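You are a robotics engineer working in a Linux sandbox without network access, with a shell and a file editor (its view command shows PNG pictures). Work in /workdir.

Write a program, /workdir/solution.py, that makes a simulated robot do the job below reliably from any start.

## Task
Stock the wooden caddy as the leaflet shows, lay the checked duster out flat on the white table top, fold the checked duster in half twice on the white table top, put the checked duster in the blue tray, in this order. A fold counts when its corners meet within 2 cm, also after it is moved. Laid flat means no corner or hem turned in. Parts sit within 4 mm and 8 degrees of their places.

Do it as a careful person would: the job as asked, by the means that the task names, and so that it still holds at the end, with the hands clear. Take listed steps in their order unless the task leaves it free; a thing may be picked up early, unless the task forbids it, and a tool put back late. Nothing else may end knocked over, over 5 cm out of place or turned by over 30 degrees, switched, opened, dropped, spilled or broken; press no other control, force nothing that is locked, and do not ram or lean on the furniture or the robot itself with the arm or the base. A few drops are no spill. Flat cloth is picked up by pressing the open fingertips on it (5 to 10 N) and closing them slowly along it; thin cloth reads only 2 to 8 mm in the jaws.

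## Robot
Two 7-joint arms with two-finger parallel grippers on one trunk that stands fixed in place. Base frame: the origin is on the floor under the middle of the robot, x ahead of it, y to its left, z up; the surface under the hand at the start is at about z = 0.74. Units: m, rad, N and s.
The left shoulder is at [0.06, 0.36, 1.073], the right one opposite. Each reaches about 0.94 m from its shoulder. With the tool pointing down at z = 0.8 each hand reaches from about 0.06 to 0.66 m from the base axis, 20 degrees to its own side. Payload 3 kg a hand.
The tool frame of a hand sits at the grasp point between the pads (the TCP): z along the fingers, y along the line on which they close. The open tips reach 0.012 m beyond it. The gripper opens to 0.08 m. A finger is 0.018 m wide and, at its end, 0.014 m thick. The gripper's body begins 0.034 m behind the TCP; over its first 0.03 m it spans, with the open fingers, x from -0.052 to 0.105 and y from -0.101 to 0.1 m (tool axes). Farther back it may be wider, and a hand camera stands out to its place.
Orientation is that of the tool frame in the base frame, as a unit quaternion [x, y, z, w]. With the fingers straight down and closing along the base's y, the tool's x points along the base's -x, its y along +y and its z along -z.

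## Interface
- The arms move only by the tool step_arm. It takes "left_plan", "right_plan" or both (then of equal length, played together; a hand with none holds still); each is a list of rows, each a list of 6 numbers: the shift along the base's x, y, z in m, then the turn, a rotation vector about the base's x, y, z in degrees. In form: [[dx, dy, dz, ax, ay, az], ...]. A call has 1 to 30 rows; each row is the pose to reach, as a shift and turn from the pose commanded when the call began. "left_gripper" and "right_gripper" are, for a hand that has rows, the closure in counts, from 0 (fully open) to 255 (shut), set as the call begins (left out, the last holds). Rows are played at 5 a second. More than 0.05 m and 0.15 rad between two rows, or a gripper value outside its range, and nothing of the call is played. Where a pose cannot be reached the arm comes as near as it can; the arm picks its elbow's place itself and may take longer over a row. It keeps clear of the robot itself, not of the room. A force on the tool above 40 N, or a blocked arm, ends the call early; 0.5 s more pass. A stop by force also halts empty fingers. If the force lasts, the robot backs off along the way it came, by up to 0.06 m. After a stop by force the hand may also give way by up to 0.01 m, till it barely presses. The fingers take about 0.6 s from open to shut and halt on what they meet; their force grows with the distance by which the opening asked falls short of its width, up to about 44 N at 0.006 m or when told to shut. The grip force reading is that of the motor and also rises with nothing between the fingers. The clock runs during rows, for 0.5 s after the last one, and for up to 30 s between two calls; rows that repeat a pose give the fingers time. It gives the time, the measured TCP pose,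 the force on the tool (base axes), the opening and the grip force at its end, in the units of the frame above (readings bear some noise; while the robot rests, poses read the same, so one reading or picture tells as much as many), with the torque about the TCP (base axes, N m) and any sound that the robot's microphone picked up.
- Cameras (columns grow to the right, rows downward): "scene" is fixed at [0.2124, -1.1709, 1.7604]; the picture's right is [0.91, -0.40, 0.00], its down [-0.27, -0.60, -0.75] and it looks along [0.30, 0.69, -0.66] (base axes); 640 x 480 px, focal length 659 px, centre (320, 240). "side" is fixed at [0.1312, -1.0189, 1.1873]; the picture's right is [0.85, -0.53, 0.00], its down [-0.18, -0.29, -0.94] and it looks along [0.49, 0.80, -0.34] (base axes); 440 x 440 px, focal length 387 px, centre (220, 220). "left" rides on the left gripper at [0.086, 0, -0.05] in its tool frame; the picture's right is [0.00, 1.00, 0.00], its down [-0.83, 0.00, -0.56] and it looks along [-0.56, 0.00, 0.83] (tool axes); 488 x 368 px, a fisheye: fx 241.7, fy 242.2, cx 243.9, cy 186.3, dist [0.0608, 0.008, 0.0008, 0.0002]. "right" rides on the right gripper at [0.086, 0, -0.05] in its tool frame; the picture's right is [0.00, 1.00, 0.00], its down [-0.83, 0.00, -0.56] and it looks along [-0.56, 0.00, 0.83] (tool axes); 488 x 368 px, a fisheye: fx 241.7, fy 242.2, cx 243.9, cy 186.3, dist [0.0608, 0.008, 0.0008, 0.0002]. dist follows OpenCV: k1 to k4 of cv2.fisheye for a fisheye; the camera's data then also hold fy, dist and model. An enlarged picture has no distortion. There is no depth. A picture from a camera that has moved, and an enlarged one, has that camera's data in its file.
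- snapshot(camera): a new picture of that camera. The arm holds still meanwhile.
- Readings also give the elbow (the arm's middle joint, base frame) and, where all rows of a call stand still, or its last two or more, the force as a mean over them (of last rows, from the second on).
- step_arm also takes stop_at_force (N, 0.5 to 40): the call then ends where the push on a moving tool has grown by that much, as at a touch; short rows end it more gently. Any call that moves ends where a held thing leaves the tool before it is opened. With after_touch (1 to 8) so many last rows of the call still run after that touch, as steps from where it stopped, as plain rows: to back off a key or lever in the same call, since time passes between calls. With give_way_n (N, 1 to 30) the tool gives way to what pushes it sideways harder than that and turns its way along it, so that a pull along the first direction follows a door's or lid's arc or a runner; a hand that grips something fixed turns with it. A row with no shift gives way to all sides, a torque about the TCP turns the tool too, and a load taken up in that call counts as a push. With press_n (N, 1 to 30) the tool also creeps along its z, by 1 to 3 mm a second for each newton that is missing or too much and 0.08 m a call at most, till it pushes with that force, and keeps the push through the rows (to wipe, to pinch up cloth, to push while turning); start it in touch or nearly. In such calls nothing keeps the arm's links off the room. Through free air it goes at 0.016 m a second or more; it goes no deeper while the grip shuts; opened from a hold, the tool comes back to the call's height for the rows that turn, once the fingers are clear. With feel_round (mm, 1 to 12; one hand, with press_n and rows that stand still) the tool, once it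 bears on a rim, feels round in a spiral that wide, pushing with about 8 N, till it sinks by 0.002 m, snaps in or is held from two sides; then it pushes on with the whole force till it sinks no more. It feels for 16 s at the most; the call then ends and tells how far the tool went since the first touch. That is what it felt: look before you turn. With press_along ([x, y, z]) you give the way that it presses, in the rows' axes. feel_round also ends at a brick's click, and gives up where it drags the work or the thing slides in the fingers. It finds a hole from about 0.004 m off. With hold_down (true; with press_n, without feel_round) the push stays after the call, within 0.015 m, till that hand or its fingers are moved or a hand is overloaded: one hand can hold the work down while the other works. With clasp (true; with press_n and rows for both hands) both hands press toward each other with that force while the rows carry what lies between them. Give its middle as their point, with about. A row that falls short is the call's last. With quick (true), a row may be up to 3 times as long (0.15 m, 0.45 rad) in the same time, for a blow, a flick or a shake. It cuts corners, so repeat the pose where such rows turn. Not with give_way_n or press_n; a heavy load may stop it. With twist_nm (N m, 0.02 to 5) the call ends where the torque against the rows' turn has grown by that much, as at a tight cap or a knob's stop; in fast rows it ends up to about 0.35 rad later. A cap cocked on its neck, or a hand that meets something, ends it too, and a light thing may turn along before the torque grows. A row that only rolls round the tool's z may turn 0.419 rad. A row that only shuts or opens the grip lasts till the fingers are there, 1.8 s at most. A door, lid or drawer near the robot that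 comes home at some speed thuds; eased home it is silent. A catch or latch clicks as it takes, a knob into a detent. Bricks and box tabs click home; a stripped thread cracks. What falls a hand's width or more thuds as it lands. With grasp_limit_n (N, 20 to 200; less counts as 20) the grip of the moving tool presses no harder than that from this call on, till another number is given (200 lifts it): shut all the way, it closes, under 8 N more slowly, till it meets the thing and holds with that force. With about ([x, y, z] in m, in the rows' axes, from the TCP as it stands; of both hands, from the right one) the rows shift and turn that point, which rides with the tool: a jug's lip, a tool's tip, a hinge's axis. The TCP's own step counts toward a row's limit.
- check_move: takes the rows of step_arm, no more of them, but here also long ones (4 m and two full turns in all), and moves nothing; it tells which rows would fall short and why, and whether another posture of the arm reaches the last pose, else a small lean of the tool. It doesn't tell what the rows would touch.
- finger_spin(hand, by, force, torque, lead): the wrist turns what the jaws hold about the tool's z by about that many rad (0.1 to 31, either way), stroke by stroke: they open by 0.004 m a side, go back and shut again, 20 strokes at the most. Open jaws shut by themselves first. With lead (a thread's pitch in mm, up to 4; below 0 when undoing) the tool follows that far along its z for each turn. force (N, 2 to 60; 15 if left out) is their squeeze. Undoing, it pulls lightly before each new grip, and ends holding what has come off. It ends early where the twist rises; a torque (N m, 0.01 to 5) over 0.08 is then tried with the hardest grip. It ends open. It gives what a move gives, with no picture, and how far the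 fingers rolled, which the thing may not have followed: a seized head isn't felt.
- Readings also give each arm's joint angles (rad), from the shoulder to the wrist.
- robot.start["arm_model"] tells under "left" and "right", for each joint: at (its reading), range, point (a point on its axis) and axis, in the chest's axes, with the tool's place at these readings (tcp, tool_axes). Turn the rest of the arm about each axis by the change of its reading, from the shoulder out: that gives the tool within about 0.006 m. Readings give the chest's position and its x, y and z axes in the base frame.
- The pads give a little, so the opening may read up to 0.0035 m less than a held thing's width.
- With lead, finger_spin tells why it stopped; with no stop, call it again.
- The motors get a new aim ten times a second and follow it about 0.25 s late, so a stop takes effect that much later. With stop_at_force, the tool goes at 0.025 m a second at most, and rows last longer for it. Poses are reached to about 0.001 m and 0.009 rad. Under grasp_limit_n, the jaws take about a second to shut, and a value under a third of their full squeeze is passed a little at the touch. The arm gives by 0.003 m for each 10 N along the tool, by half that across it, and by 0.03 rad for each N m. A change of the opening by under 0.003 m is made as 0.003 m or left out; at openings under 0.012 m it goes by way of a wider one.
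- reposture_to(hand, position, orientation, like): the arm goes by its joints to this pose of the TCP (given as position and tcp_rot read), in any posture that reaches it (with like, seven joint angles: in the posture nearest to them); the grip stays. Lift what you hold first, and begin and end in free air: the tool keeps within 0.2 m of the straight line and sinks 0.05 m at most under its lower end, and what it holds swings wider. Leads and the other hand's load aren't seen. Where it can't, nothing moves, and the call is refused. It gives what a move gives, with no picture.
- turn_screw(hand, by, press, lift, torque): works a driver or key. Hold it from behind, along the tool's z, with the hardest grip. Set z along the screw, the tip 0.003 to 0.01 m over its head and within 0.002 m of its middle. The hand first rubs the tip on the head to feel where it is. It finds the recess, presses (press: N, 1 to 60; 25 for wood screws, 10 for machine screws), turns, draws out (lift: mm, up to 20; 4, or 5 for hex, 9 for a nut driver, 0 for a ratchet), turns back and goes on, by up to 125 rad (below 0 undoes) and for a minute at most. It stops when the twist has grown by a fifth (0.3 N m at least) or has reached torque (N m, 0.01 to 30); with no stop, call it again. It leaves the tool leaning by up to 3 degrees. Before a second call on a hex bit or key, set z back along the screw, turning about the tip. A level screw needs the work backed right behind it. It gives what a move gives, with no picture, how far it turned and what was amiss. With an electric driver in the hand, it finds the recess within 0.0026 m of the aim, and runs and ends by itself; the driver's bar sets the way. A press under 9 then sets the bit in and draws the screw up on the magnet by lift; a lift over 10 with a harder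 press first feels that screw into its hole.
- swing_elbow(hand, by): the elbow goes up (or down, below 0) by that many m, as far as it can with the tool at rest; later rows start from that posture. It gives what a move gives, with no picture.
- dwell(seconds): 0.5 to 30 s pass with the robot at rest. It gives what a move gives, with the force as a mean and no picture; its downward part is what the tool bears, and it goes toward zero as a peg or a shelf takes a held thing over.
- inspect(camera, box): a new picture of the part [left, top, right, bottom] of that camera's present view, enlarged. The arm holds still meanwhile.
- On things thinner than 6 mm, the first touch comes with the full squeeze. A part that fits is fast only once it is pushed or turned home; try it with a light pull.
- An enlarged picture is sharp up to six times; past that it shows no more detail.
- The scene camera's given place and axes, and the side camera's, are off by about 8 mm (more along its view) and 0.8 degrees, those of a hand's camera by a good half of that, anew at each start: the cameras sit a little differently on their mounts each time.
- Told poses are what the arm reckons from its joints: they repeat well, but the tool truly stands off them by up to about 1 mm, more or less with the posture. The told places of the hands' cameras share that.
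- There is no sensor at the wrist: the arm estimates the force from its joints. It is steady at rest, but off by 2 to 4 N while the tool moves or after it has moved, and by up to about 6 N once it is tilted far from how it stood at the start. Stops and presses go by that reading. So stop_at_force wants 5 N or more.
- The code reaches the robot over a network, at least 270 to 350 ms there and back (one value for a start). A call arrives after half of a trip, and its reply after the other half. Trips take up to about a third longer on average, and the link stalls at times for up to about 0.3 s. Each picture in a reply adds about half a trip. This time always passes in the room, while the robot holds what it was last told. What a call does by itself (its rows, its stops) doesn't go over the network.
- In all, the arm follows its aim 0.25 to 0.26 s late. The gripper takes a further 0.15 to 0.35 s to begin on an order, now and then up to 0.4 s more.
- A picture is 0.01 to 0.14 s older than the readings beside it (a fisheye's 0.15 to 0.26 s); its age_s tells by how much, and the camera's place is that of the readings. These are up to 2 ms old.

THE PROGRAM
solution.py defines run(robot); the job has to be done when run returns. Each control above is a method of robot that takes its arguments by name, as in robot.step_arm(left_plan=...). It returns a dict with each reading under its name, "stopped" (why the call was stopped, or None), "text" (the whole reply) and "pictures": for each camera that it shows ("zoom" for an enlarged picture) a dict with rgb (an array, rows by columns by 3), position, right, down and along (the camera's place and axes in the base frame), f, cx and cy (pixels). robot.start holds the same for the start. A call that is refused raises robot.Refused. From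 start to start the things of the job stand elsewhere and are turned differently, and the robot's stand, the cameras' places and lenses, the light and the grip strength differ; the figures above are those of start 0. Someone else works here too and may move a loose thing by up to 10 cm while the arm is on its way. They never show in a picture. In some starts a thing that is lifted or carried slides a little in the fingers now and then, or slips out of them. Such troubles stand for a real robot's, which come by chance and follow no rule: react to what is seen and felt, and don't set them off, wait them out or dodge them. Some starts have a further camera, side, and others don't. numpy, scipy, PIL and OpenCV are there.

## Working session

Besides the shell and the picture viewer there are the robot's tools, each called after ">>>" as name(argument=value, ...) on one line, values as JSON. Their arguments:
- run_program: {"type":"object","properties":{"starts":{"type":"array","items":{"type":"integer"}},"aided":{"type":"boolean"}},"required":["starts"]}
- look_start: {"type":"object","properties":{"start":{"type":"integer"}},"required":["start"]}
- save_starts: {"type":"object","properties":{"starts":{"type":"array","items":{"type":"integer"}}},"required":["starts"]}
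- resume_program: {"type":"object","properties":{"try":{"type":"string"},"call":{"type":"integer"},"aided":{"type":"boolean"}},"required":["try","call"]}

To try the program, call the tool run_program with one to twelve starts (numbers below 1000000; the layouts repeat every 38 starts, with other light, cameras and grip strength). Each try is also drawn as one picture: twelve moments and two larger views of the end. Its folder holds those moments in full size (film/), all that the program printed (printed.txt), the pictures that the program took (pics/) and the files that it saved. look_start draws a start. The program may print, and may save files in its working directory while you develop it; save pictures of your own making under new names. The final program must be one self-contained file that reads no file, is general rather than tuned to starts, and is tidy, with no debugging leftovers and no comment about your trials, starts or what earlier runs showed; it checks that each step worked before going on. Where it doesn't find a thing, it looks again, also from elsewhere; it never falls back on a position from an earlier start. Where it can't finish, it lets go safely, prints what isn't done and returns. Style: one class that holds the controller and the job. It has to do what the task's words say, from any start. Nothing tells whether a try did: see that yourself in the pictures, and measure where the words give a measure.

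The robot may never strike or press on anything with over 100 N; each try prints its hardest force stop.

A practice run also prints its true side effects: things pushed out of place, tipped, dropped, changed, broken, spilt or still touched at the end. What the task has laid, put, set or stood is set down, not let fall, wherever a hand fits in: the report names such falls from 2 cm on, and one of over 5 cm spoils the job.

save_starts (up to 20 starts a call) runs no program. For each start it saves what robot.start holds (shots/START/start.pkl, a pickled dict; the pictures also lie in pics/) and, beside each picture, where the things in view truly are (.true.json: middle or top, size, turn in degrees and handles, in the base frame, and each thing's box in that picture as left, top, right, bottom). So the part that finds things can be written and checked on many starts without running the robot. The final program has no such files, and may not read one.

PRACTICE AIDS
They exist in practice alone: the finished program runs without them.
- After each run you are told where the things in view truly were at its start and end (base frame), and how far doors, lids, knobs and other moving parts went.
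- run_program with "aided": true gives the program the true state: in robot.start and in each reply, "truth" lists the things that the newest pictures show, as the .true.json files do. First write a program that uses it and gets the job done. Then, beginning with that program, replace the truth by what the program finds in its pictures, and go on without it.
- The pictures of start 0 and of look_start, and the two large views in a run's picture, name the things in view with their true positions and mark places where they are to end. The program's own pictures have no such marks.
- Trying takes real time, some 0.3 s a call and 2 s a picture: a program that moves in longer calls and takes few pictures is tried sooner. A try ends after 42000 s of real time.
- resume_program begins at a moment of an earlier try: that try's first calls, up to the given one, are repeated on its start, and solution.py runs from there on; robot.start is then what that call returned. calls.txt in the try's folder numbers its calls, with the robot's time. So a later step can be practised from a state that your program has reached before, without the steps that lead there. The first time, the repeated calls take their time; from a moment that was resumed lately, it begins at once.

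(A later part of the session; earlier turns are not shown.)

```bash
cd /workdir && cat src/c_control.py
```

```text
class Job:
    """The controller of the two arms, and the job that it does.

    A step that cannot go on raises RuntimeError; its caller tries again or gives up.
    """

    def __init__(self, robot):
        self.robot = robot
        self.readings = dict(robot.start)
        self.arms = {hand: self.arm_model(hand) for hand in HANDS}
        self.aim = {hand: self.pose(hand) for hand in HANDS}
        self.mount = {hand: np.eye(4) for hand in HANDS}
        self.rest, self.gains, self.saved = {}, {}, {}
        self.table = self.tray = self.leaflet = self.caddy = self.duster = self.duster_view = None
        self.loose, self.seated, self.heap, self.blocked = [], [], [], []
        self.folded = False
        self.dice = np.random.default_rng(0)
        self.load = {hand: np.empty((0, 4)) for hand in HANDS}

    # ------------------------------------------------------------ readings and moves

    def pose(self, hand):
        """The measured pose of a hand."""
        return rigid(Rotation.from_quat(self.readings[hand + "_tcp_rot"]).as_matrix(),
                     self.readings[hand + "_position"])

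    def joints(self, hand):
        """The measured joint angles of an arm."""
        return np.array(self.readings[hand + "_joint angles"], float)

    def opening(self, hand):
        """The measured gap between a hand's pads."""
        return float(self.readings[hand + "_gripper_width"])

    def order(self, control, **arguments):
        """Call one of the robot's controls and keep its readings."""
        try:
            reply = getattr(self.robot, control)(**arguments)
        except self.robot.Refused as refusal:
            raise RuntimeError(f"{control} was refused: {refusal}") from refusal
        self.readings.update(reply)
        return reply

    def move(self, paths, step=0.04, settle=0, opening=None, exact=True, **options):
        """Take hands along straight lines through their waypoints, in step.

        Returns whether a touch ended the move. Without options that ask for
        touch, a stop raises RuntimeError, and so does a missed goal of an exact move.
        """
        rows = subdivide({hand: np.array([[self.aim[hand], *path, *path[-1:] * settle]])
                          for hand, path in paths.items()}, step, 0.14)
        for first in range(1, next(iter(rows.values())).shape[1], 30):
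            arguments = dict(options)
            for hand in paths:
                poses, start = rows[hand][0, first:first + 30], self.aim[hand]
                arguments[hand + "_plan"] = np.hstack([poses[:, :3, 3] - start[:3, 3],
                                                       np.degrees(turn_between(start, poses))]).tolist()
                if opening is not None:
                    arguments[hand + "_gripper"] = int(round(255 * (1 - opening / FULL_OPEN)))
            reply = self.order("step_arm", **arguments)
            short = "out of reach" in reply["text"]
            for hand in paths:
                strayed = reply["stopped"] or short or "press_n" in options
                self.aim[hand] = self.pose(hand) if strayed else rows[hand][0, first:first + 30][-1]
            if (short and exact) or (reply["stopped"] and not {"stop_at_force", "press_n"} & set(options)):
                raise RuntimeError(reply["stopped"] or "a pose was out of reach")
            if reply["stopped"]:
                return True
        return False

    def set_jaws(self, hands, opening, **options):
        """Open or shut the jaws of hands that stay where they are. Returns whether a touch cut that short."""
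        return self.move({hand: [self.aim[hand]] for hand in hands}, opening=opening, **options)

    def route(self, hand, postures, goal):
        """The room on, and the stations of, an arm's best way to the joint angles goal from the arms' postures."""
        start, other = postures[hand], postures[OTHER[hand]]
        if np.abs(goal - start).max() < 0.02:
            return 1.0, []
        ends = np.array([start, goal])
        routes = [[]]
        for rise in (0.07, 0.16):
            raised = np.array([shifted(pose, rise) for pose in self.flange(hand, ends)])
            above = self.solve(hand, ends, raised, 8)[0]
            routes += [[above[0]], [above[1]], [above[0], above[1]]]
        if hand in self.rest:
            routes += [[self.rest[hand]], [above[0], self.rest[hand], above[1]]]
        rooms = [self.route_room(hand, [start, *route, goal], other) for route in routes]
        chosen = next(route for route, room in zip(routes, rooms) if room >= min(0.025, max(rooms) - 0.002))
        return max(rooms) - min(0.002, self.route_room(hand, [start, start], other) - 0.002), [*chosen, goal]

    def stations(self, orders):
        """The way through free air by the first roomy one of orders, all lists of (hand, joint angles), or None."""
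        best, most = None, 0.0
        for order in orders:
            postures, stations, least = {hand: self.joints(hand) for hand in HANDS}, [], 1.0
            for hand, goal in order:
                room, route = self.route(hand, postures, goal)
                postures[hand], least = goal, min(least, room)
                stations += [(hand, posture) for posture in route]
            if least >= most:
                best, most = stations, least + 0.003
            if most > 0.02:
                break
        return best

    def travel(self, *orders):
        """Take the arms through free air by one of orders. Where they are hemmed in, they draw back first."""
        for _ in range(3):
            stations = self.stations(orders)
            if stations is not None:
                try:
                    for hand, posture in stations:
                        self.reposture(hand, posture)
                    return
                except RuntimeError as trouble:
                    if not isinstance(trouble.__cause__, self.robot.Refused):
                        raise
            self.draw_back()
        raise RuntimeError("the arms have no free way")

    def draw_back(self):
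        """Raise the hands over the things on the table and take them a little toward where they wait."""
        paths = {}
        for hand, posture in self.rest.items():
            way, up = (self.flange(hand, posture[None])[0] - self.aim[hand])[:2, 3], max(CARRY_Z - self.aim[hand][2, 3], 0)
            paths[hand] = [shifted(self.aim[hand], up), shifted(self.aim[hand], up + 0.02, min(length(way), 0.08) * unit(way))]
        if paths:
            self.move(paths)

    def reposture(self, hand, posture):
        """Turn an arm's joints evenly to a posture, in two legs if the tool would swing wide."""
        joints = np.linspace(self.joints(hand), posture, 13)
        poses = self.flange(hand, joints)
        tips = poses[:, :3, 3]
        if (min(tips[[0, -1], 2]) - tips[:, 2].min() > 0.035
                or length(tips - np.linspace(tips[0], tips[-1], 13)).max() > 0.15):
            self.reposture(hand, joints[6])
        reply = self.order("reposture_to", hand=hand, position=tips[-1].tolist(), like=posture.tolist(),
                           orientation=Rotation.from_matrix(poses[-1, :3, :3]).as_quat().tolist())
        self.aim[hand] = self.pose(hand) if reply["stopped"] else poses[-1]
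        if reply["stopped"]:
            raise RuntimeError(reply["stopped"])

    def park(self, hand):
        """Draw an arm back to its own side, clear of the work."""
        if hand not in self.rest:
            shoulder, side = self.arms[hand]["points"][0, :2], SIDE[hand]
            choices = [(abs(swing - 0.6) + 4 * reach,
                        [tool_pose(at_height(shoulder + reach * heading(side * swing), TABLE_Z + 0.3), side * swing)])
                       for swing in np.arange(-0.6, 0.9, 0.15) for reach in (0.33, 0.39)]
            found = self.plan({hand: choices}, margin=0.04)
            if found is None:
                raise RuntimeError(f"the {hand} arm has no place to wait")
            self.rest[hand] = found[hand]["posture"]
        self.travel([(hand, self.rest[hand])])

    # ------------------------------------------------------------ arm model and planning

    def arm_model(self, hand):
        """The joints of an arm in the base frame, and balls that fill its links."""
        told = self.robot.start["arm_model"][hand]
        chest = rigid(np.transpose(self.robot.start["chest axes"]), self.robot.start["chest position"])
        points, axes = transform(chest, told["point"]), unit(np.array(told["axis"]) @ chest[:3, :3].T)
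        tool = chest @ rigid(Rotation.from_matrix(np.transpose(told["tool_axes"])).as_matrix(), told["tcp"])
        upper = unit(points[2] - points[1])
        fore = axes[4] * np.sign(axes[4] @ (points[4] - points[3]))
        inward, fingers = -SIDE[hand] * axes[5], tool[:3, 2]
        hub = tool[:3, 3] + fingers * ((points[5] - tool[:3, 3]) @ fingers)
        balls = [(2, points[1] + along * upper, 0.06) for along in (0.12, 0.22)]
        balls += [(3, points[3] + across * axes[3], 0.057) for across in (-0.06, 0.0, 0.06)]
        balls += [(4, points[4] - back * fore + across * inward, radius) for back, across, radius in (
            (0.29, 0.0, 0.06), (0.22, 0.0, 0.06), (0.17, 0.045, 0.05), (0.12, 0.075, 0.038),
            (0.07, 0.085, 0.038), (0.0, 0.08, 0.052), (0.0, 0.04, 0.05), (0.0, -0.005, 0.05))]
        balls += [(5, hub + along * fingers, 0.047) for along in (-0.035, 0.0, 0.04, 0.075)]
        low, high = np.transpose(told["range"])
        return {"zero": np.array(told["at"]), "low": low + 0.04, "high": high - 0.04, "points": points, "axes": axes,
                "tool": tool, "links": np.array([ball[0] for ball in balls]),
                "balls": np.array([[*ball[1], ball[2]] for ball in balls])}

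    @staticmethod
    def gripper_balls(opening):
        """Balls (x, y, z, radius in the tool frame) that fill the gripper; the fingers come first."""
        fingers = [(0.0, side * (opening / 2 + out), z, radius)
                   for out, z, radius in ((0.007, 0.004, 0.0085), (0.008, -0.008, 0.009),
                                          (0.013, -0.02, 0.01), (0.016, -0.032, 0.012)) for side in (-1, 1)]
        body = [(0.0, y, -0.057, 0.023) for y in np.linspace(-0.081, 0.081, 9)]
        body += [(0.0, y, -0.09, 0.026) for y in np.linspace(-0.078, 0.078, 5)]
        fittings = [(-0.034, 0.0, -0.064, 0.024), (0.089, 0.0, -0.067, 0.021), (0.056, 0.0, -0.087, 0.014),
                    (-0.048, 0.048, -0.135, 0.026), (-0.048, -0.048, -0.135, 0.026)]
        return np.array(fingers + body + fittings)

    def link_frames(self, hand, joints):
        """How each link has moved from the model's posture, for rows of joint angles."""
        arm = self.arms[hand]
        turns = (joints - arm["zero"])[..., None] * arm["axes"]
        frames = np.zeros((len(joints), 7, 4, 4))
        frames[..., :3, :3] = Rotation.from_rotvec(turns.reshape(-1, 3)).as_matrix().reshape(-1, 7, 3, 3)
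        frames[..., :3, 3] = arm["points"] - np.einsum("nkij,kj->nki", frames[..., :3, :3], arm["points"])
        frames[..., 3, 3] = 1
        for k in range(1, 7):
            frames[:, k] = frames[:, k - 1] @ frames[:, k]
        return frames

    def flange(self, hand, joints):
        """The tool poses for rows of joint angles."""
        return self.link_frames(hand, joints)[:, 6] @ self.arms[hand]["tool"]

    def body(self, hand, joints, opening, laden=False):
        """Centres (per row of joint angles) and radii of the balls of gripper, arm and, if laden, what it holds."""
        arm, gripper = self.arms[hand], self.gripper_balls(opening)
        gripper = np.vstack([gripper, self.load[hand]]) if laden else gripper
        centres = np.vstack([transform(arm["tool"], gripper[:, :3]), arm["balls"][:, :3]])
        frames = self.link_frames(hand, joints)[:, np.r_[np.full(len(gripper), 6), arm["links"]], :3]
        return (np.einsum("nkij,kj->nki", frames[..., :3], centres) + frames[..., 3],
                np.r_[gripper[:, 3], arm["balls"][:, 3]])

    def solve(self, hand, joints, goals, rounds):
        """Move rows of joint angles by the least change toward poses; also tells which get there."""
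        arm = self.arms[hand]
        for remaining in range(rounds, -1, -1):
            frames = self.link_frames(hand, joints)
            tools = frames[:, 6] @ arm["tool"]
            error = np.hstack([goals[:, :3, 3] - tools[:, :3, 3], 0.3 * turn_between(tools, goals)])
            if remaining == 0 or np.abs(error).max() < 1e-5:
                break
            axes = np.einsum("nkij,kj->nki", frames[..., :3, :3], arm["axes"])
            points = np.einsum("nkij,kj->nki", frames[..., :3, :3], arm["points"]) + frames[..., :3, 3]
            rates = np.concatenate([np.cross(axes, tools[:, None, :3, 3] - points), 0.3 * axes], 2)
            normal = rates.transpose(0, 2, 1) @ rates + 1e-4 * np.eye(6)
            change = (rates @ np.linalg.solve(normal, error[..., None]))[..., 0]
            change /= np.maximum(np.abs(change).max(1, keepdims=True) / 0.5, 1)
            joints = np.clip(joints + change, arm["low"], arm["high"])
        wrist = frames[:, 4, :3, :3] @ arm["points"][4] + frames[:, 4, :3, 3]
        return joints, (length(error) < 0.001) & (length(wrist - arm["points"][0]) < 0.711)

    def obstacles(self, without=None):
        """All that the arms must keep off but the table top; without is a part to leave out."""
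        found = [block([*to_base(self.table, way * (TABLE_HALF + WALL_GAP + 2)), self.table[2]], (2, 2), 3.0)
                 for way in np.eye(2)]
        if self.leaflet is None:
            found.append(block([*to_base(self.table, [0.22, 0]), self.table[2]], (0.12, TABLE_HALF[1]),
                               TABLE_Z + LEAFLET_HEIGHT))
        for share in np.linspace(0, 1, 8, endpoint=False) if self.leaflet is not None else ():
            front = share * LEAFLET_SETBACK
            found.append(block([*to_base(self.leaflet, [(front + LEAFLET_DEPTH) / 2, 0]), self.leaflet[2]],
                               ((LEAFLET_DEPTH - front) / 2, LEAFLET_HALF_WIDTH),
                               TABLE_Z + (share + 0.125) * LEAFLET_HEIGHT))
        for way in np.vstack([np.eye(2), -np.eye(2)]) if self.tray is not None else ():
            found.append(block([*to_base(self.tray, way * (TRAY_HALF - 0.002)), self.tray[2]],
                               np.where(way, 0.002, TRAY_HALF), TABLE_Z + TRAY_HEIGHT))
        return found + self.caddy_obstacles(without)

    def room(self, centres, radii, obstacles):
        """How far rows of balls keep from obstacles, from the robot's stand and, the fingers apart, from the table."""
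        tops = gap([block(self.table, TABLE_HALF, TABLE_Z), block((0, 0, 0), STAND_HALF, TABLE_Z + 0.01)], centres) - radii
        columns = [block([*arm["points"][0, :2], 0], (0, 0), arm["points"][0, 2] - 0.1, COLUMN_RADIUS)
                   for arm in self.arms.values()]
        return np.minimum((gap([*obstacles, *columns], centres) - radii).min(-1), tops[..., 8:].min(-1))

    @staticmethod
    def room_between(first, second):
        """How far two arms, each given as centres and radii, keep apart beyond what the robot demands."""
        distance = length(first[0][..., :, None, :] - second[0][..., None, :, :])
        return (distance - first[1][:, None] - second[1]).min((-1, -2)) - 0.025

    def route_room(self, hand, postures, other):
        """The least room on an arm's way by the joints through postures, the other arm being in a posture."""
        joints = np.vstack([np.linspace(start, end, 24) for start, end in zip(postures, postures[1:])])
        centres, radii = body = self.body(hand, joints, self.opening(hand), laden=True)
        return min(self.room(*body, self.obstacles()).min(), (centres[..., 2] - radii).min() - TABLE_Z,
                   self.room_between(body, self.body(OTHER[hand], other[None], FULL_OPEN)).min())

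    def trace(self, hand, paths, elbows):
        """The joint angles along finely cut paths, and which of the paths the arm can follow."""
        side, first = SIDE[hand], paths[:, 0]
        toward = bearing(first[:, :2, 3] - 0.2 * first[:, :2, 2] - self.arms[hand]["points"][0, :2])
        roll = side * (bearing(first[:, :2, 1] - leftward(first[:, :2, 0])) - np.pi / 2 - toward)
        middle = (self.arms[hand]["low"][6] + self.arms[hand]["high"][6]) / 2
        joints = np.tile([0.0, 0.4, 0.0, 1.9, 0.0, 0.9, 0.0], (len(paths), 1))
        joints[:, 0], joints[:, 2] = -side * toward - 0.8 * elbows, elbows
        joints[:, 6] = middle + wrap(roll - middle)
        joints, able = self.solve(hand, joints, first, 14)
        course = np.repeat(joints[:, None], paths.shape[1], 1)
        for k in range(1, paths.shape[1]):
            live = np.flatnonzero(able)
            if len(live):
                course[live, k], able[live] = self.solve(hand, course[live, k - 1], paths[live, k], 3)
        return course, able

    def plan(self, choices, opening=FULL_OPEN, margin=0.01, obstacles=None, swings=(0.0, -0.7, 0.7)):
        """The cheapest of each hand's (cost, waypoints) choices that the arms can follow together.

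        Gives, per hand, the choice's index, path, cost and starting posture, or None.
        """
        obstacles = self.obstacles() if obstacles is None else obstacles
        fine = subdivide({hand: np.array([path for _, path in options]) for hand, options in choices.items()},
                         0.06, 0.35)
        ranked = {}
        for hand, options in choices.items():
            index, elbows = np.tile(np.arange(len(options)), len(swings)), np.repeat(swings, len(options))
            course, able = self.trace(hand, fine[hand][index], elbows)
            if not able.any():
                return None
            course, index, elbows = course[able], index[able], elbows[able]
            centres, radii = self.body(hand, course.reshape(-1, 7), opening)
            centres = centres.reshape(*course.shape[:2], -1, 3)
            room = self.room(centres, radii, obstacles).min(1)
            cost = (np.array([options[i][0] for i in index]) + 0.2 * np.abs(elbows)
                    + 40 * np.maximum(margin + 0.012 - room, 0) + 0.02 * length(course[:, 0] - self.joints(hand)))
            ranked[hand] = [{"index": index[i], "path": options[index[i]][1], "cost": cost[i],
                             "posture": course[i, 0], "body": (centres[i], radii)}
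                            for i in np.argsort(cost) if room[i] >= margin][:40]
        for picks in sorted(itertools.product(*ranked.values()), key=lambda ps: sum(p["cost"] for p in ps)):
            bodies = [pick["body"] for pick in picks]
            idle = OTHER[next(iter(choices))]
            if len(picks) == 1:
                bodies.append(self.body(idle, self.rest.get(idle, self.joints(idle))[None], FULL_OPEN))
            if self.room_between(*[(c[:1], r) for c, r in bodies]).min() > 0.005 \
                    and self.room_between(*bodies).min() > 0.005:
                return dict(zip(choices, picks))
        return None

    @staticmethod
    def cost_of(plan):
        """What a plan costs in all."""
        return sum(way["cost"] for way in plan.values())

    def cheapest(self, plans):
        """The cheapest of plans, of which some may be None."""
        best = min(filter(None, plans), key=self.cost_of, default=None)
        if best is None:
            raise RuntimeError("no hand can get there")
        return best

    def take_up(self, plan):
        """Bring the arms to the start of a plan; an arm that has no part in it waits aside."""
        for hand in HANDS:
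            if hand not in plan:
                self.park(hand)
        orders = list(itertools.permutations([(hand, way["posture"]) for hand, way in plan.items()]))
        self.travel(*orders, *([(order[-1][0], self.rest[order[-1][0]]), *order] for order in orders))
```

```bash
cd /workdir && cat src/d_see.py src/g_look.py src/k_run.py dev/f5.py
```

```text
    # ------------------------------------------------------------ seeing

    def view_of(self, picture, camera):
        """A white-balanced picture with its camera's data, the robot's own parts blanked out as NaN."""
        image = picture["rgb"].astype(np.float32)
        if camera not in self.gains:
            pixels = image[::4, ::4].reshape(-1, 3)
            pale = pixels[(pixels.min(1) > 0.72 * pixels.max(1)) & (pixels.max(1) < 250)]
            self.gains[camera] = 170 / np.median(pale[pale[:, 0] >= np.percentile(pale[:, 0], 35)], 0)
        told = rigid(np.transpose([picture[axis] for axis in ("right", "down", "along")]), picture["position"])
        view = {"camera": camera, "told": told, "frame": told, "tool": self.pose(camera) if camera in HANDS else None,
                "focal": np.array([picture["f"], picture.get("fy", picture["f"])]),
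                "centre": np.array([picture["cx"], picture["cy"]]) - 0.5, "dist": picture.get("dist"),
                "image": image * self.gains[camera]}
        view["whole"] = view["image"].copy()
        self.remount(view)
        rows, columns = image.shape[:2]
        lines = sight_lines(view, np.stack(np.meshgrid(np.arange(1.5, columns, 4), np.arange(1.5, rows, 4)), -1))
        hidden = np.zeros(lines.shape[:2], bool)
        for hand in HANDS:
            centres, radii = self.body(hand, self.joints(hand)[None], self.opening(hand))
            offsets, radii = centres[0] - view["frame"][:3, 3], 1.15 * radii + 0.003
            apart = length(offsets) > np.maximum(1.2 * radii, 0.06)
            widths = np.sqrt(1 - (radii[apart] / length(offsets[apart])) ** 2)
            hidden |= (lines @ unit(offsets[apart]).T > widths).any(-1)
        hidden = cv2.resize(hidden.astype(np.uint8), (columns, rows), interpolation=cv2.INTER_NEAREST)
        blank = ndimage.binary_dilation(ndimage.binary_erosion(image.max(-1) == 0, iterations=2), iterations=6)
        view["image"][(hidden > 0) | blank] = np.nan
        return view

    def remount(self, view):
        """Set a hand camera's view to where that camera is known to sit."""
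        if view["tool"] is not None:
            view["frame"] = view["tool"] @ self.mount[view["camera"]] @ np.linalg.inv(view["tool"]) @ view["told"]

    def look(self, camera):
        """A new view from a camera."""
        return self.view_of(self.order("snapshot", camera=camera)["pictures"][camera], camera)

    def enlarge(self, view, point, reach):
        """A new, enlarged view of what lies within reach of a point in a hand camera's last view."""
        half = reach * view["focal"][0] / length(point - view["frame"][:3, 3])
        box = np.clip(project(view, point) + [[-half], [half]], 0, view["image"].shape[1::-1])
        reply = self.order("inspect", camera=view["camera"], box=np.round(box).astype(int).ravel().tolist())
        return self.view_of(reply["pictures"]["zoom"], view["camera"])

    def viewpoints(self, hand, target, height, yaw=None, slant=0.3):
        """Choices of poses whose camera, height above a point, sees it from about slant off the vertical."""
        outward = bearing(target[:2] - self.arms[hand]["points"][0, :2])
        wanted = self.table[2] if yaw is None else yaw
        choices = []
        for turn, extra, tilt in grid([0, -0.4, 0.4, -0.8, 0.8], [0, 0.15, 0.3, 0.45], [0, 0.25, 0.5]):
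            ahead = heading(wanted + turn)
            eye = at_height(target[:2] - height * np.tan(slant + extra) * ahead, TABLE_Z + height)
            pose = camera_pose(eye, wanted + turn, tilt * heading(outward) + (slant + extra - 0.45) * ahead)
            choices.append((abs(turn) + 3 * extra + 3 * tilt + 30 * max(0.25 - pose[0, 3], 0), [pose]))
        return choices

    def look_at(self, target, height, hands=HANDS, margin=0.025, **how):
        """A view of a point of the table from the hand camera that gets there best, or None."""
        plans = [self.plan({hand: self.viewpoints(hand, target, height, **how)}, margin=margin) for hand in hands]
        costs = [plan[hand]["cost"] + length(target[:2] - self.arms[hand]["points"][0, :2]) if plan else np.inf
                 for hand, plan in zip(hands, plans)]
        for k in np.argsort(costs)[:np.isfinite(costs).sum()]:
            with suppress(RuntimeError):
                self.take_up(plans[k])
                return self.look(hands[k])
        return None

    @staticmethod
    def track_features(views, centre):
        """The pixels (views x features, NaN if lost) of small features of the things about a centre."""
        step, level = 0.001, TABLE_Z + 0.025
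        raster = level_grid(centre, 0.26, step, level)
        pictures, valid = [], []
        for view in views:
            grey = np.log(sample(view, raster)[..., 1] + 15)
            seen = np.isfinite(grey)
            grey = np.where(seen, grey, np.nanmean(grey))
            detail = cv2.GaussianBlur(grey, (0, 0), 1.0) - cv2.GaussianBlur(grey, (0, 0), 8.0)
            pictures.append(np.clip(128 + 110 * detail, 0, 255).astype(np.uint8))
            valid.append(ndimage.minimum_filter(seen, 25, mode="constant").astype(np.uint8))
        first = cv2.goodFeaturesToTrack(pictures[0], 250, 0.02, 8, mask=valid[0], blockSize=9)
        if first is None:
            raise RuntimeError("the camera shows nothing to take its bearings by")
        tracks = [first[:, 0]]
        for picture, seen in zip(pictures[1:], valid[1:]):
            there, found, _ = cv2.calcOpticalFlowPyrLK(pictures[0], picture, first, None, winSize=(15, 15), maxLevel=3)
            back, _, _ = cv2.calcOpticalFlowPyrLK(picture, pictures[0], there, None, winSize=(15, 15), maxLevel=3)
            good = (found[:, 0] > 0) & (length(back - first)[:, 0] < 0.3)
            good &= ndimage.map_coordinates(seen, there[:, 0, ::-1].T, order=0) > 0
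            tracks.append(np.where(good[:, None], there[:, 0], np.nan))
        tracks = np.array(tracks)
        tracks = tracks[:, np.isfinite(tracks[..., 0]).sum(0) >= 3]
        return np.array([project(view, at_height(raster[0, 0, :2] + step * track, level))
                         for view, track in zip(views, tracks)])

    def fit_mount(self, hand, views, pixels):
        """Shift and turn a hand's camera till its sight lines to each feature meet. Gives their median miss."""
        seen = np.isfinite(pixels[..., 0])

        def misses(change):
            turn = Rotation.from_rotvec(change[3:]).as_matrix()
            self.mount[hand] = rigid(turn, change[:3] + CAMERA_SEAT - turn @ CAMERA_SEAT)
            for view in views:
                self.remount(view)
            lines = np.array([sight_lines(view, np.nan_to_num(row)) for view, row in zip(views, pixels)])
            eyes = np.array([view["frame"][:3, 3] for view in views])[:, None, :, None]
            across = (np.eye(3) - lines[..., None] * lines[..., None, :]) * seen[..., None, None]
            points = np.linalg.solve(across.sum(0) + 1e-9 * np.eye(3), (across @ eyes).sum(0))
            return (across @ unit((points - eyes)[..., 0])[..., None])[..., 0][seen]

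        best = least_squares(lambda change: np.r_[misses(change).ravel(), 0.2 * change], np.zeros(6),
                             loss="cauchy", f_scale=0.001, x_scale=0.005, diff_step=None, max_nfev=30)
        return np.median(length(misses(best.x)))

    def calibrate(self, hand, centre):
        """Learn how a hand's camera sits on its mount, by turning it over the things about a centre."""
        ahead = unit(centre - self.arms[hand]["points"][0, :2])
        views = []
        for k, (turn, pitch, roll) in enumerate(((0.0, -0.15, 0.0), (0.0, -0.6, 0.0), (-0.6, -0.2, 0.45),
                                                 (-1.5, 0.0, 0.15), (0.0, 0.3, 0.0), (0.6, -0.2, -0.45),
                                                 (1.5, 0.0, -0.15))):
            choices = []
            for share, back in grid([1.0, 0.8, 0.6, 0.4], [0.07, 0.1, 0.14]):
                eye = at_height(centre - back * ahead + 0.03 * min(k, 1) * heading(2.4 * k), TABLE_Z + 0.29)
                choices.append((10 * back - 3 * share, [camera_pose(eye, bearing(ahead) + share * turn,
                                                                    share * (pitch * ahead + roll * leftward(ahead)))]))
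            plan = self.plan({hand: choices}, margin=0.045)
            if plan is not None:
                self.take_up(plan)
                views.append(self.look(hand))
        self.saved[hand] = (views, centre)
        if len(views) < 4 or self.fit_mount(hand, views, self.track_features(views, centre)) > 0.004:
            self.mount[hand] = np.eye(4)
            return False
        return True

    @staticmethod
    def fit_outline(views, feature, corners, places, step, finest=0.005):
        """The place at which a flat shape stands out best from its surroundings in a feature.

        The search begins at places, about step apart. Gives the place and each side's contrast.
        """
        images = [feature(view["image"]) for view in views]
        sides = np.roll(corners, -1, 0) - corners
        edge = corners[:, None] + np.linspace(0.05, 0.95, 12)[:, None] * sides[:, None]
        inward = unit(np.roll(sides, -1, 0))[:, None]

        def contrast(places, blur):
            inner, outer = (to_base(places[:, None, None], edge + way * blur * inward) for way in (1, -1))
            steps = np.array([sample(view, inner, image) - sample(view, outer, image)
                              for view, image in zip(views, images)])
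            return np.nansum(np.clip(steps / 0.4, -1, 1), (0, 3)) / (np.isfinite(steps).sum((0, 3)) + 4)

        return best_place(contrast, places, step, finest, length(corners[:, :2]).max())

    def find_table(self, views, finest):
        """Find the table as the largest light area. Tells whether its edges bear that out."""
        step = 0.01
        raster = level_grid((0.7, 0.0), 1.5, step, TABLE_Z)
        light = [np.clip(4 * (lightness(sample(view, raster)) - 4.4), -2, 1) for view in views]
        votes = np.nan_to_num(np.fmin.reduce(light), nan=0.1).astype(np.float32)
        middle, size = (len(raster) - 1) / 2, tuple(np.round(2 * TABLE_HALF / step).astype(int).tolist())
        guesses = []
        for yaw in np.arange(-0.9, 0.9, 0.03):
            turned = cv2.warpAffine(votes, cv2.getRotationMatrix2D((middle, middle), np.degrees(yaw), 1), votes.shape)
            _, score, _, spot = cv2.minMaxLoc(cv2.blur(turned, size), np.uint8(length(raster - raster.mean((0, 1))) < 0.7))
            guesses.append((score, *to_base((0.7, 0.0, yaw), step * (np.array(spot) - middle)), yaw))
        places = max(guesses)[1:] + grid(*[np.linspace(-0.06, 0.06, 7)] * 3)
        top = at_height(rectangle(TABLE_HALF), TABLE_Z)
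        self.table, contrast = self.fit_outline(views, lightness, top, places, 0.03, finest)
        self.contrast = contrast
        return max(contrast[0], contrast[2]) > 0.15 and contrast[1] + contrast[3] > 0.5

    @staticmethod
    def leaflet_card():
        """The corners of the leaflet's leaning card, in the frame of its foot."""
        return at_height(rectangle((LEAFLET_SETBACK / 2, LEAFLET_HALF_WIDTH)) + [LEAFLET_SETBACK / 2, 0],
                         TABLE_Z + LEAFLET_HEIGHT * np.array([1, 0, 0, 1]))

    def find_leaflet(self, views):
        """Find the leaflet; if it is not made out, all the back of the table is avoided."""
        places = self.on_table(np.arange(0.04, 0.18, 0.015), np.arange(-0.5, 0.5, 0.015), np.arange(-0.3, 0.31, 0.075))
        place, contrast = self.fit_outline(views, lightness, self.leaflet_card(), places, 0.012)
        self.contrast = contrast
        self.leaflet = place if contrast.sum() > 0.5 else None

    def find_tray(self, views):
        """Find the tray by its rim. Tells whether it was seen."""
        rim = at_height(rectangle(TRAY_HALF), TABLE_Z + TRAY_HEIGHT)
        places = self.on_table(np.arange(-0.27, 0.28, 0.03), np.arange(-0.6, 0.61, 0.03), np.arange(-1.5, 1.6, 0.2))
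        place, contrast = self.fit_outline(views, blueness, rim, places, 0.03)
        self.contrast = contrast
        if contrast.sum() > 1:
            self.tray = place
        return contrast.sum() > 1

    def on_table(self, depths, widths, yaws):
        """A raster of places given in the table's frame, in the base frame."""
        return to_base(self.table, grid(depths, widths, yaws)) + [0, 0, self.table[2]]

    def busiest_spot(self, hand, views):
        """The spot in easy reach of a hand about which the views show the most coloured detail."""
        raster = level_grid(self.table, 0.75, 0.005, TABLE_Z + 0.02)
        local = to_local(self.table, raster)
        inside = (np.abs(local) < TABLE_HALF - 0.03).all(-1) & (local[..., 0] < 0.05)
        detail = []
        for view in views:
            picture = sample(view, raster)
            warmth = np.maximum(picture[..., 0] - picture[..., 2], 0)
            detail.append(np.nan_to_num(np.hypot(*np.gradient(warmth)), nan=-1.0))
        busy = ndimage.gaussian_filter(np.clip(np.max(detail, 0), 0, 30) * inside, 14)
        distance = length(raster[..., :2] - self.arms[hand]["points"][0, :2])
        ease = np.exp(-((distance - 0.52) / 0.2) ** 2) * (local[..., 1] < TABLE_HALF[1] - 0.3) * (local[..., 0] < -0.1)
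        return raster[np.unravel_index(np.argmax(busy * ease), busy.shape)][:2]

    def survey(self, offset=0.0):
        """Views from above of the whole front of the table; an offset gives other viewpoints."""
        views = [self.look_at(to_base(self.table, [-0.12 + offset, along - abs(offset)]), 0.36, margin=0.04)
                 for along in (-0.38, -0.05, 0.22, 0.48)]
        return [view for view in views if view is not None]

    def take_stock(self, views):
        """Find the tray, the caddy and the loose parts in views of the whole table."""
        self.find_tray(views)
        self.find_caddy(views, self.on_table(np.arange(-0.28, 0.2, 0.02), np.arange(-0.6, 0.6, 0.02),
                                             np.arange(0, 2 * np.pi, 0.2)))
        if self.tray is None or self.caddy is None:
            raise RuntimeError("the tray or the caddy was not found")
        self.fit_caddy(min(views, key=lambda view: length(view["frame"][:2, 3] - self.caddy[:2])))
        self.find_heap(views)
        self.find_parts(views)

    def get_bearings(self):
        """Find the furniture, calibrate the hand cameras and find the things of the job."""
        views = [self.view_of(picture, camera) for camera, picture in self.robot.start["pictures"].items()]
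        if not self.find_table(views, 0.02):
            raise RuntimeError("the table was not found")
        for hand in HANDS:
            self.park(hand)
        self.gains.clear()
        for hand in HANDS:
            self.calibrate(hand, self.busiest_spot(hand, [view for view in views if view["camera"] in HANDS]))
        for offset in (0.0, 0.05, -0.05):
            overview = self.saved["survey"] = self.survey(offset)
            self.find_table(overview, 0.004)
            self.find_leaflet(overview + [self.look("scene")])
            with suppress(RuntimeError):
                self.take_stock(overview)
                return
        raise RuntimeError("the tray or the caddy was not found")

    # ------------------------------------------------------------ seeing the duster

    def on_fittings(self, view):
        """The pixels of a view that the stocked caddy and the leaflet take up."""
        return covered(view, [hull_of_block(block(self.caddy, BOARD_HALF, POST_Z))]) | self.on_leaflet(view)

    def duster_outline(self, views):
        """The duster's outline (anticlockwise, a point every 2 mm) in views, and whether the last shows it whole."""
        raster = level_grid(self.table, 0.8, 0.002, TABLE_Z + 0.002)
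        layers = []
        for view in views:
            layer = sample(view, raster, np.where(self.on_fittings(view), np.float32("nan"), redness(view["image"])))
            layer[unit(view["frame"][:3, 3] - raster)[..., 2] < 0.55] = np.nan
            layers.append(layer - np.nanpercentile(layer[within(self.table, TABLE_HALF, raster) & (layer > -0.1)], 35))
        red = np.fmin.reduce(layers)
        checks = cv2.morphologyEx(np.uint8(red > 0.09), cv2.MORPH_OPEN, disc(1))
        border = largest_patch(checks, 12)
        if len(border[0]) < 130:
            return None, False
        return evenly(raster[border][:, :2], 0.002), not ndimage.maximum_filter(np.isnan(layers[-1]), 11)[border].any()

    @staticmethod
    def sharpen(view, outline):
        """An outline drawn anew from an enlarged view, in which even the cream checks are warmer than the table."""
        raster = level_grid(outline.mean(0), 0.36, 0.0015, TABLE_Z + 0.002)
        red, green, blue = np.moveaxis(np.log(sample(view, raster, cv2.GaussianBlur(view["image"], (0, 0), 1.2)) + 8), -1, 0)
        inside = cv2.fillPoly(np.zeros(red.shape, np.uint8), [np.int32((outline - raster[0, 0, :2]) / 0.0015)], 1)
        near, tones = cv2.dilate(inside, disc(13)) > 0, np.nan_to_num(np.dstack([red - blue, -green]))
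        tones -= np.median(tones[~near & (red > 4.4)], 0)
        bare = np.float32(~near & (np.abs(tones) < [0.08, 0.4]).all(-1))[..., None].repeat(2, -1)
        tones -= cv2.GaussianBlur(tones * bare, (0, 0), 12) / (cv2.GaussianBlur(bare, (0, 0), 12) + 1e-3)
        warmth, shade = np.moveaxis(tones, -1, 0)
        warm = warmth > np.maximum(0.3 * cv2.dilate(warmth, disc(3)), np.maximum(0.35 * shade, 0.035))
        cloth = cv2.morphologyEx(np.uint8(np.where(np.isnan(red), inside, near & warm)), cv2.MORPH_OPEN, disc(1))
        return evenly(raster[largest_patch(cloth, 8)][:, :2], 0.002)

    def see_duster(self):
        """The duster's outline, seen from above where it last lay or, failing that, sought over the whole table."""
        views, outline = [], None
        for turn, beyond in ((0.0, 0.04), (0.0, 0.07), (-0.8, 0.04), (0.8, 0.0), (-1.4, 0.07)):
            yaw = self.table[2] + turn
            view = self.look_at(self.duster + beyond * heading(yaw), 0.47, slant=0.15 + 2 * beyond, yaw=yaw)
            views += [] if view is None else [view]
            outline, whole = self.duster_outline(views) if views else (None, False)
            if outline is None:
                outline, whole = self.duster_outline(self.survey(0.05 * turn))[0], False
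            if outline is not None:
                self.duster = (outline.min(0) + outline.max(0)) / 2
            if whole:
                views = [self.enlarge(view, at_height(self.duster, TABLE_Z), length(outline - self.duster).max() + 0.02)]
                outline = self.sharpen(views[0], outline)
                break
        if outline is None:
            raise RuntimeError("the duster was not found")
        self.note_duster(views, outline)
        self.duster_view = views[-1]
        return outline

    # ------------------------------------------------------------ the job

    def stock_caddy(self):
        """Seat all the parts, in the leaflet's order."""
        self.get_bearings()
        for step in STOCK:
            try:
                self.stock_part(step)
            except RuntimeError as trouble:
                raise RuntimeError(f"the {step.colour} {step.shape.name}: {trouble}") from trouble

    def put_duster_away(self):
        """Lay the duster flat, fold it twice and stow it, the tray being drawn aside. After a mishap all is done anew."""
        for slack in 0.001 * np.arange(6):
            self.drag_tray(self.on_table([-0.15], [-0.54], [0.0])[0])
            self.lay_flat()
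            print("STAGE flat")
            try:
                self.fold(DUSTER_HALF, THINNEST, -0.002)
                self.fold(FOLDED_HALF, DOUBLE)
                self.check_folds(slack)
                self.stow()
                if not within(self.tray, TRAY_HALF + 0.005, self.check_folds(slack + 0.001)).all():
                    raise RuntimeError("it does not lie in the tray")
                print("STAGE stowed", spread(TC(self)) if self.truth else 0)
                return
            except RuntimeError as trouble:
                print(f"Trouble with the duster: {trouble}")
                self.put_down()
        raise RuntimeError("it would not stay folded")

    def tidy_duster(self):
        """Put the duster away in the tray, and draw that back to where it stood."""
        self.duster, self.heap = self.duster if self.heap else self.work_spot(), []
        self.see_tray()
        home = self.home = self.tray
        try:
            self.put_duster_away()
        finally:
            self.drag_tray(home)
        print("STAGE home", spread(TC(self)) if self.truth else 0)
class Enough(BaseException): pass
def run(robot):
    job=setup(robot); note=job.note_duster; job.rounds=30; job.draw=0
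    def counted(*a):
        note(*a)
        if time.time()-job.t0>3600 and not job.folded or job.ndust>70: job.drag_tray=lambda g:None; raise Enough
    job.note_duster=counted
    try:
        try: job.stock_caddy(); print('STAGE stocked',job.ncall)
        except RuntimeError as e: print('STAGE stock FAILED',e)
        dump('stocked',state(job))
        job.tidy_duster()
        for h in HANDS: job.park(h)
    except Enough: pass
    except Exception: traceback.print_exc(file=sys.stdout)
    dump('state',state(job))
```

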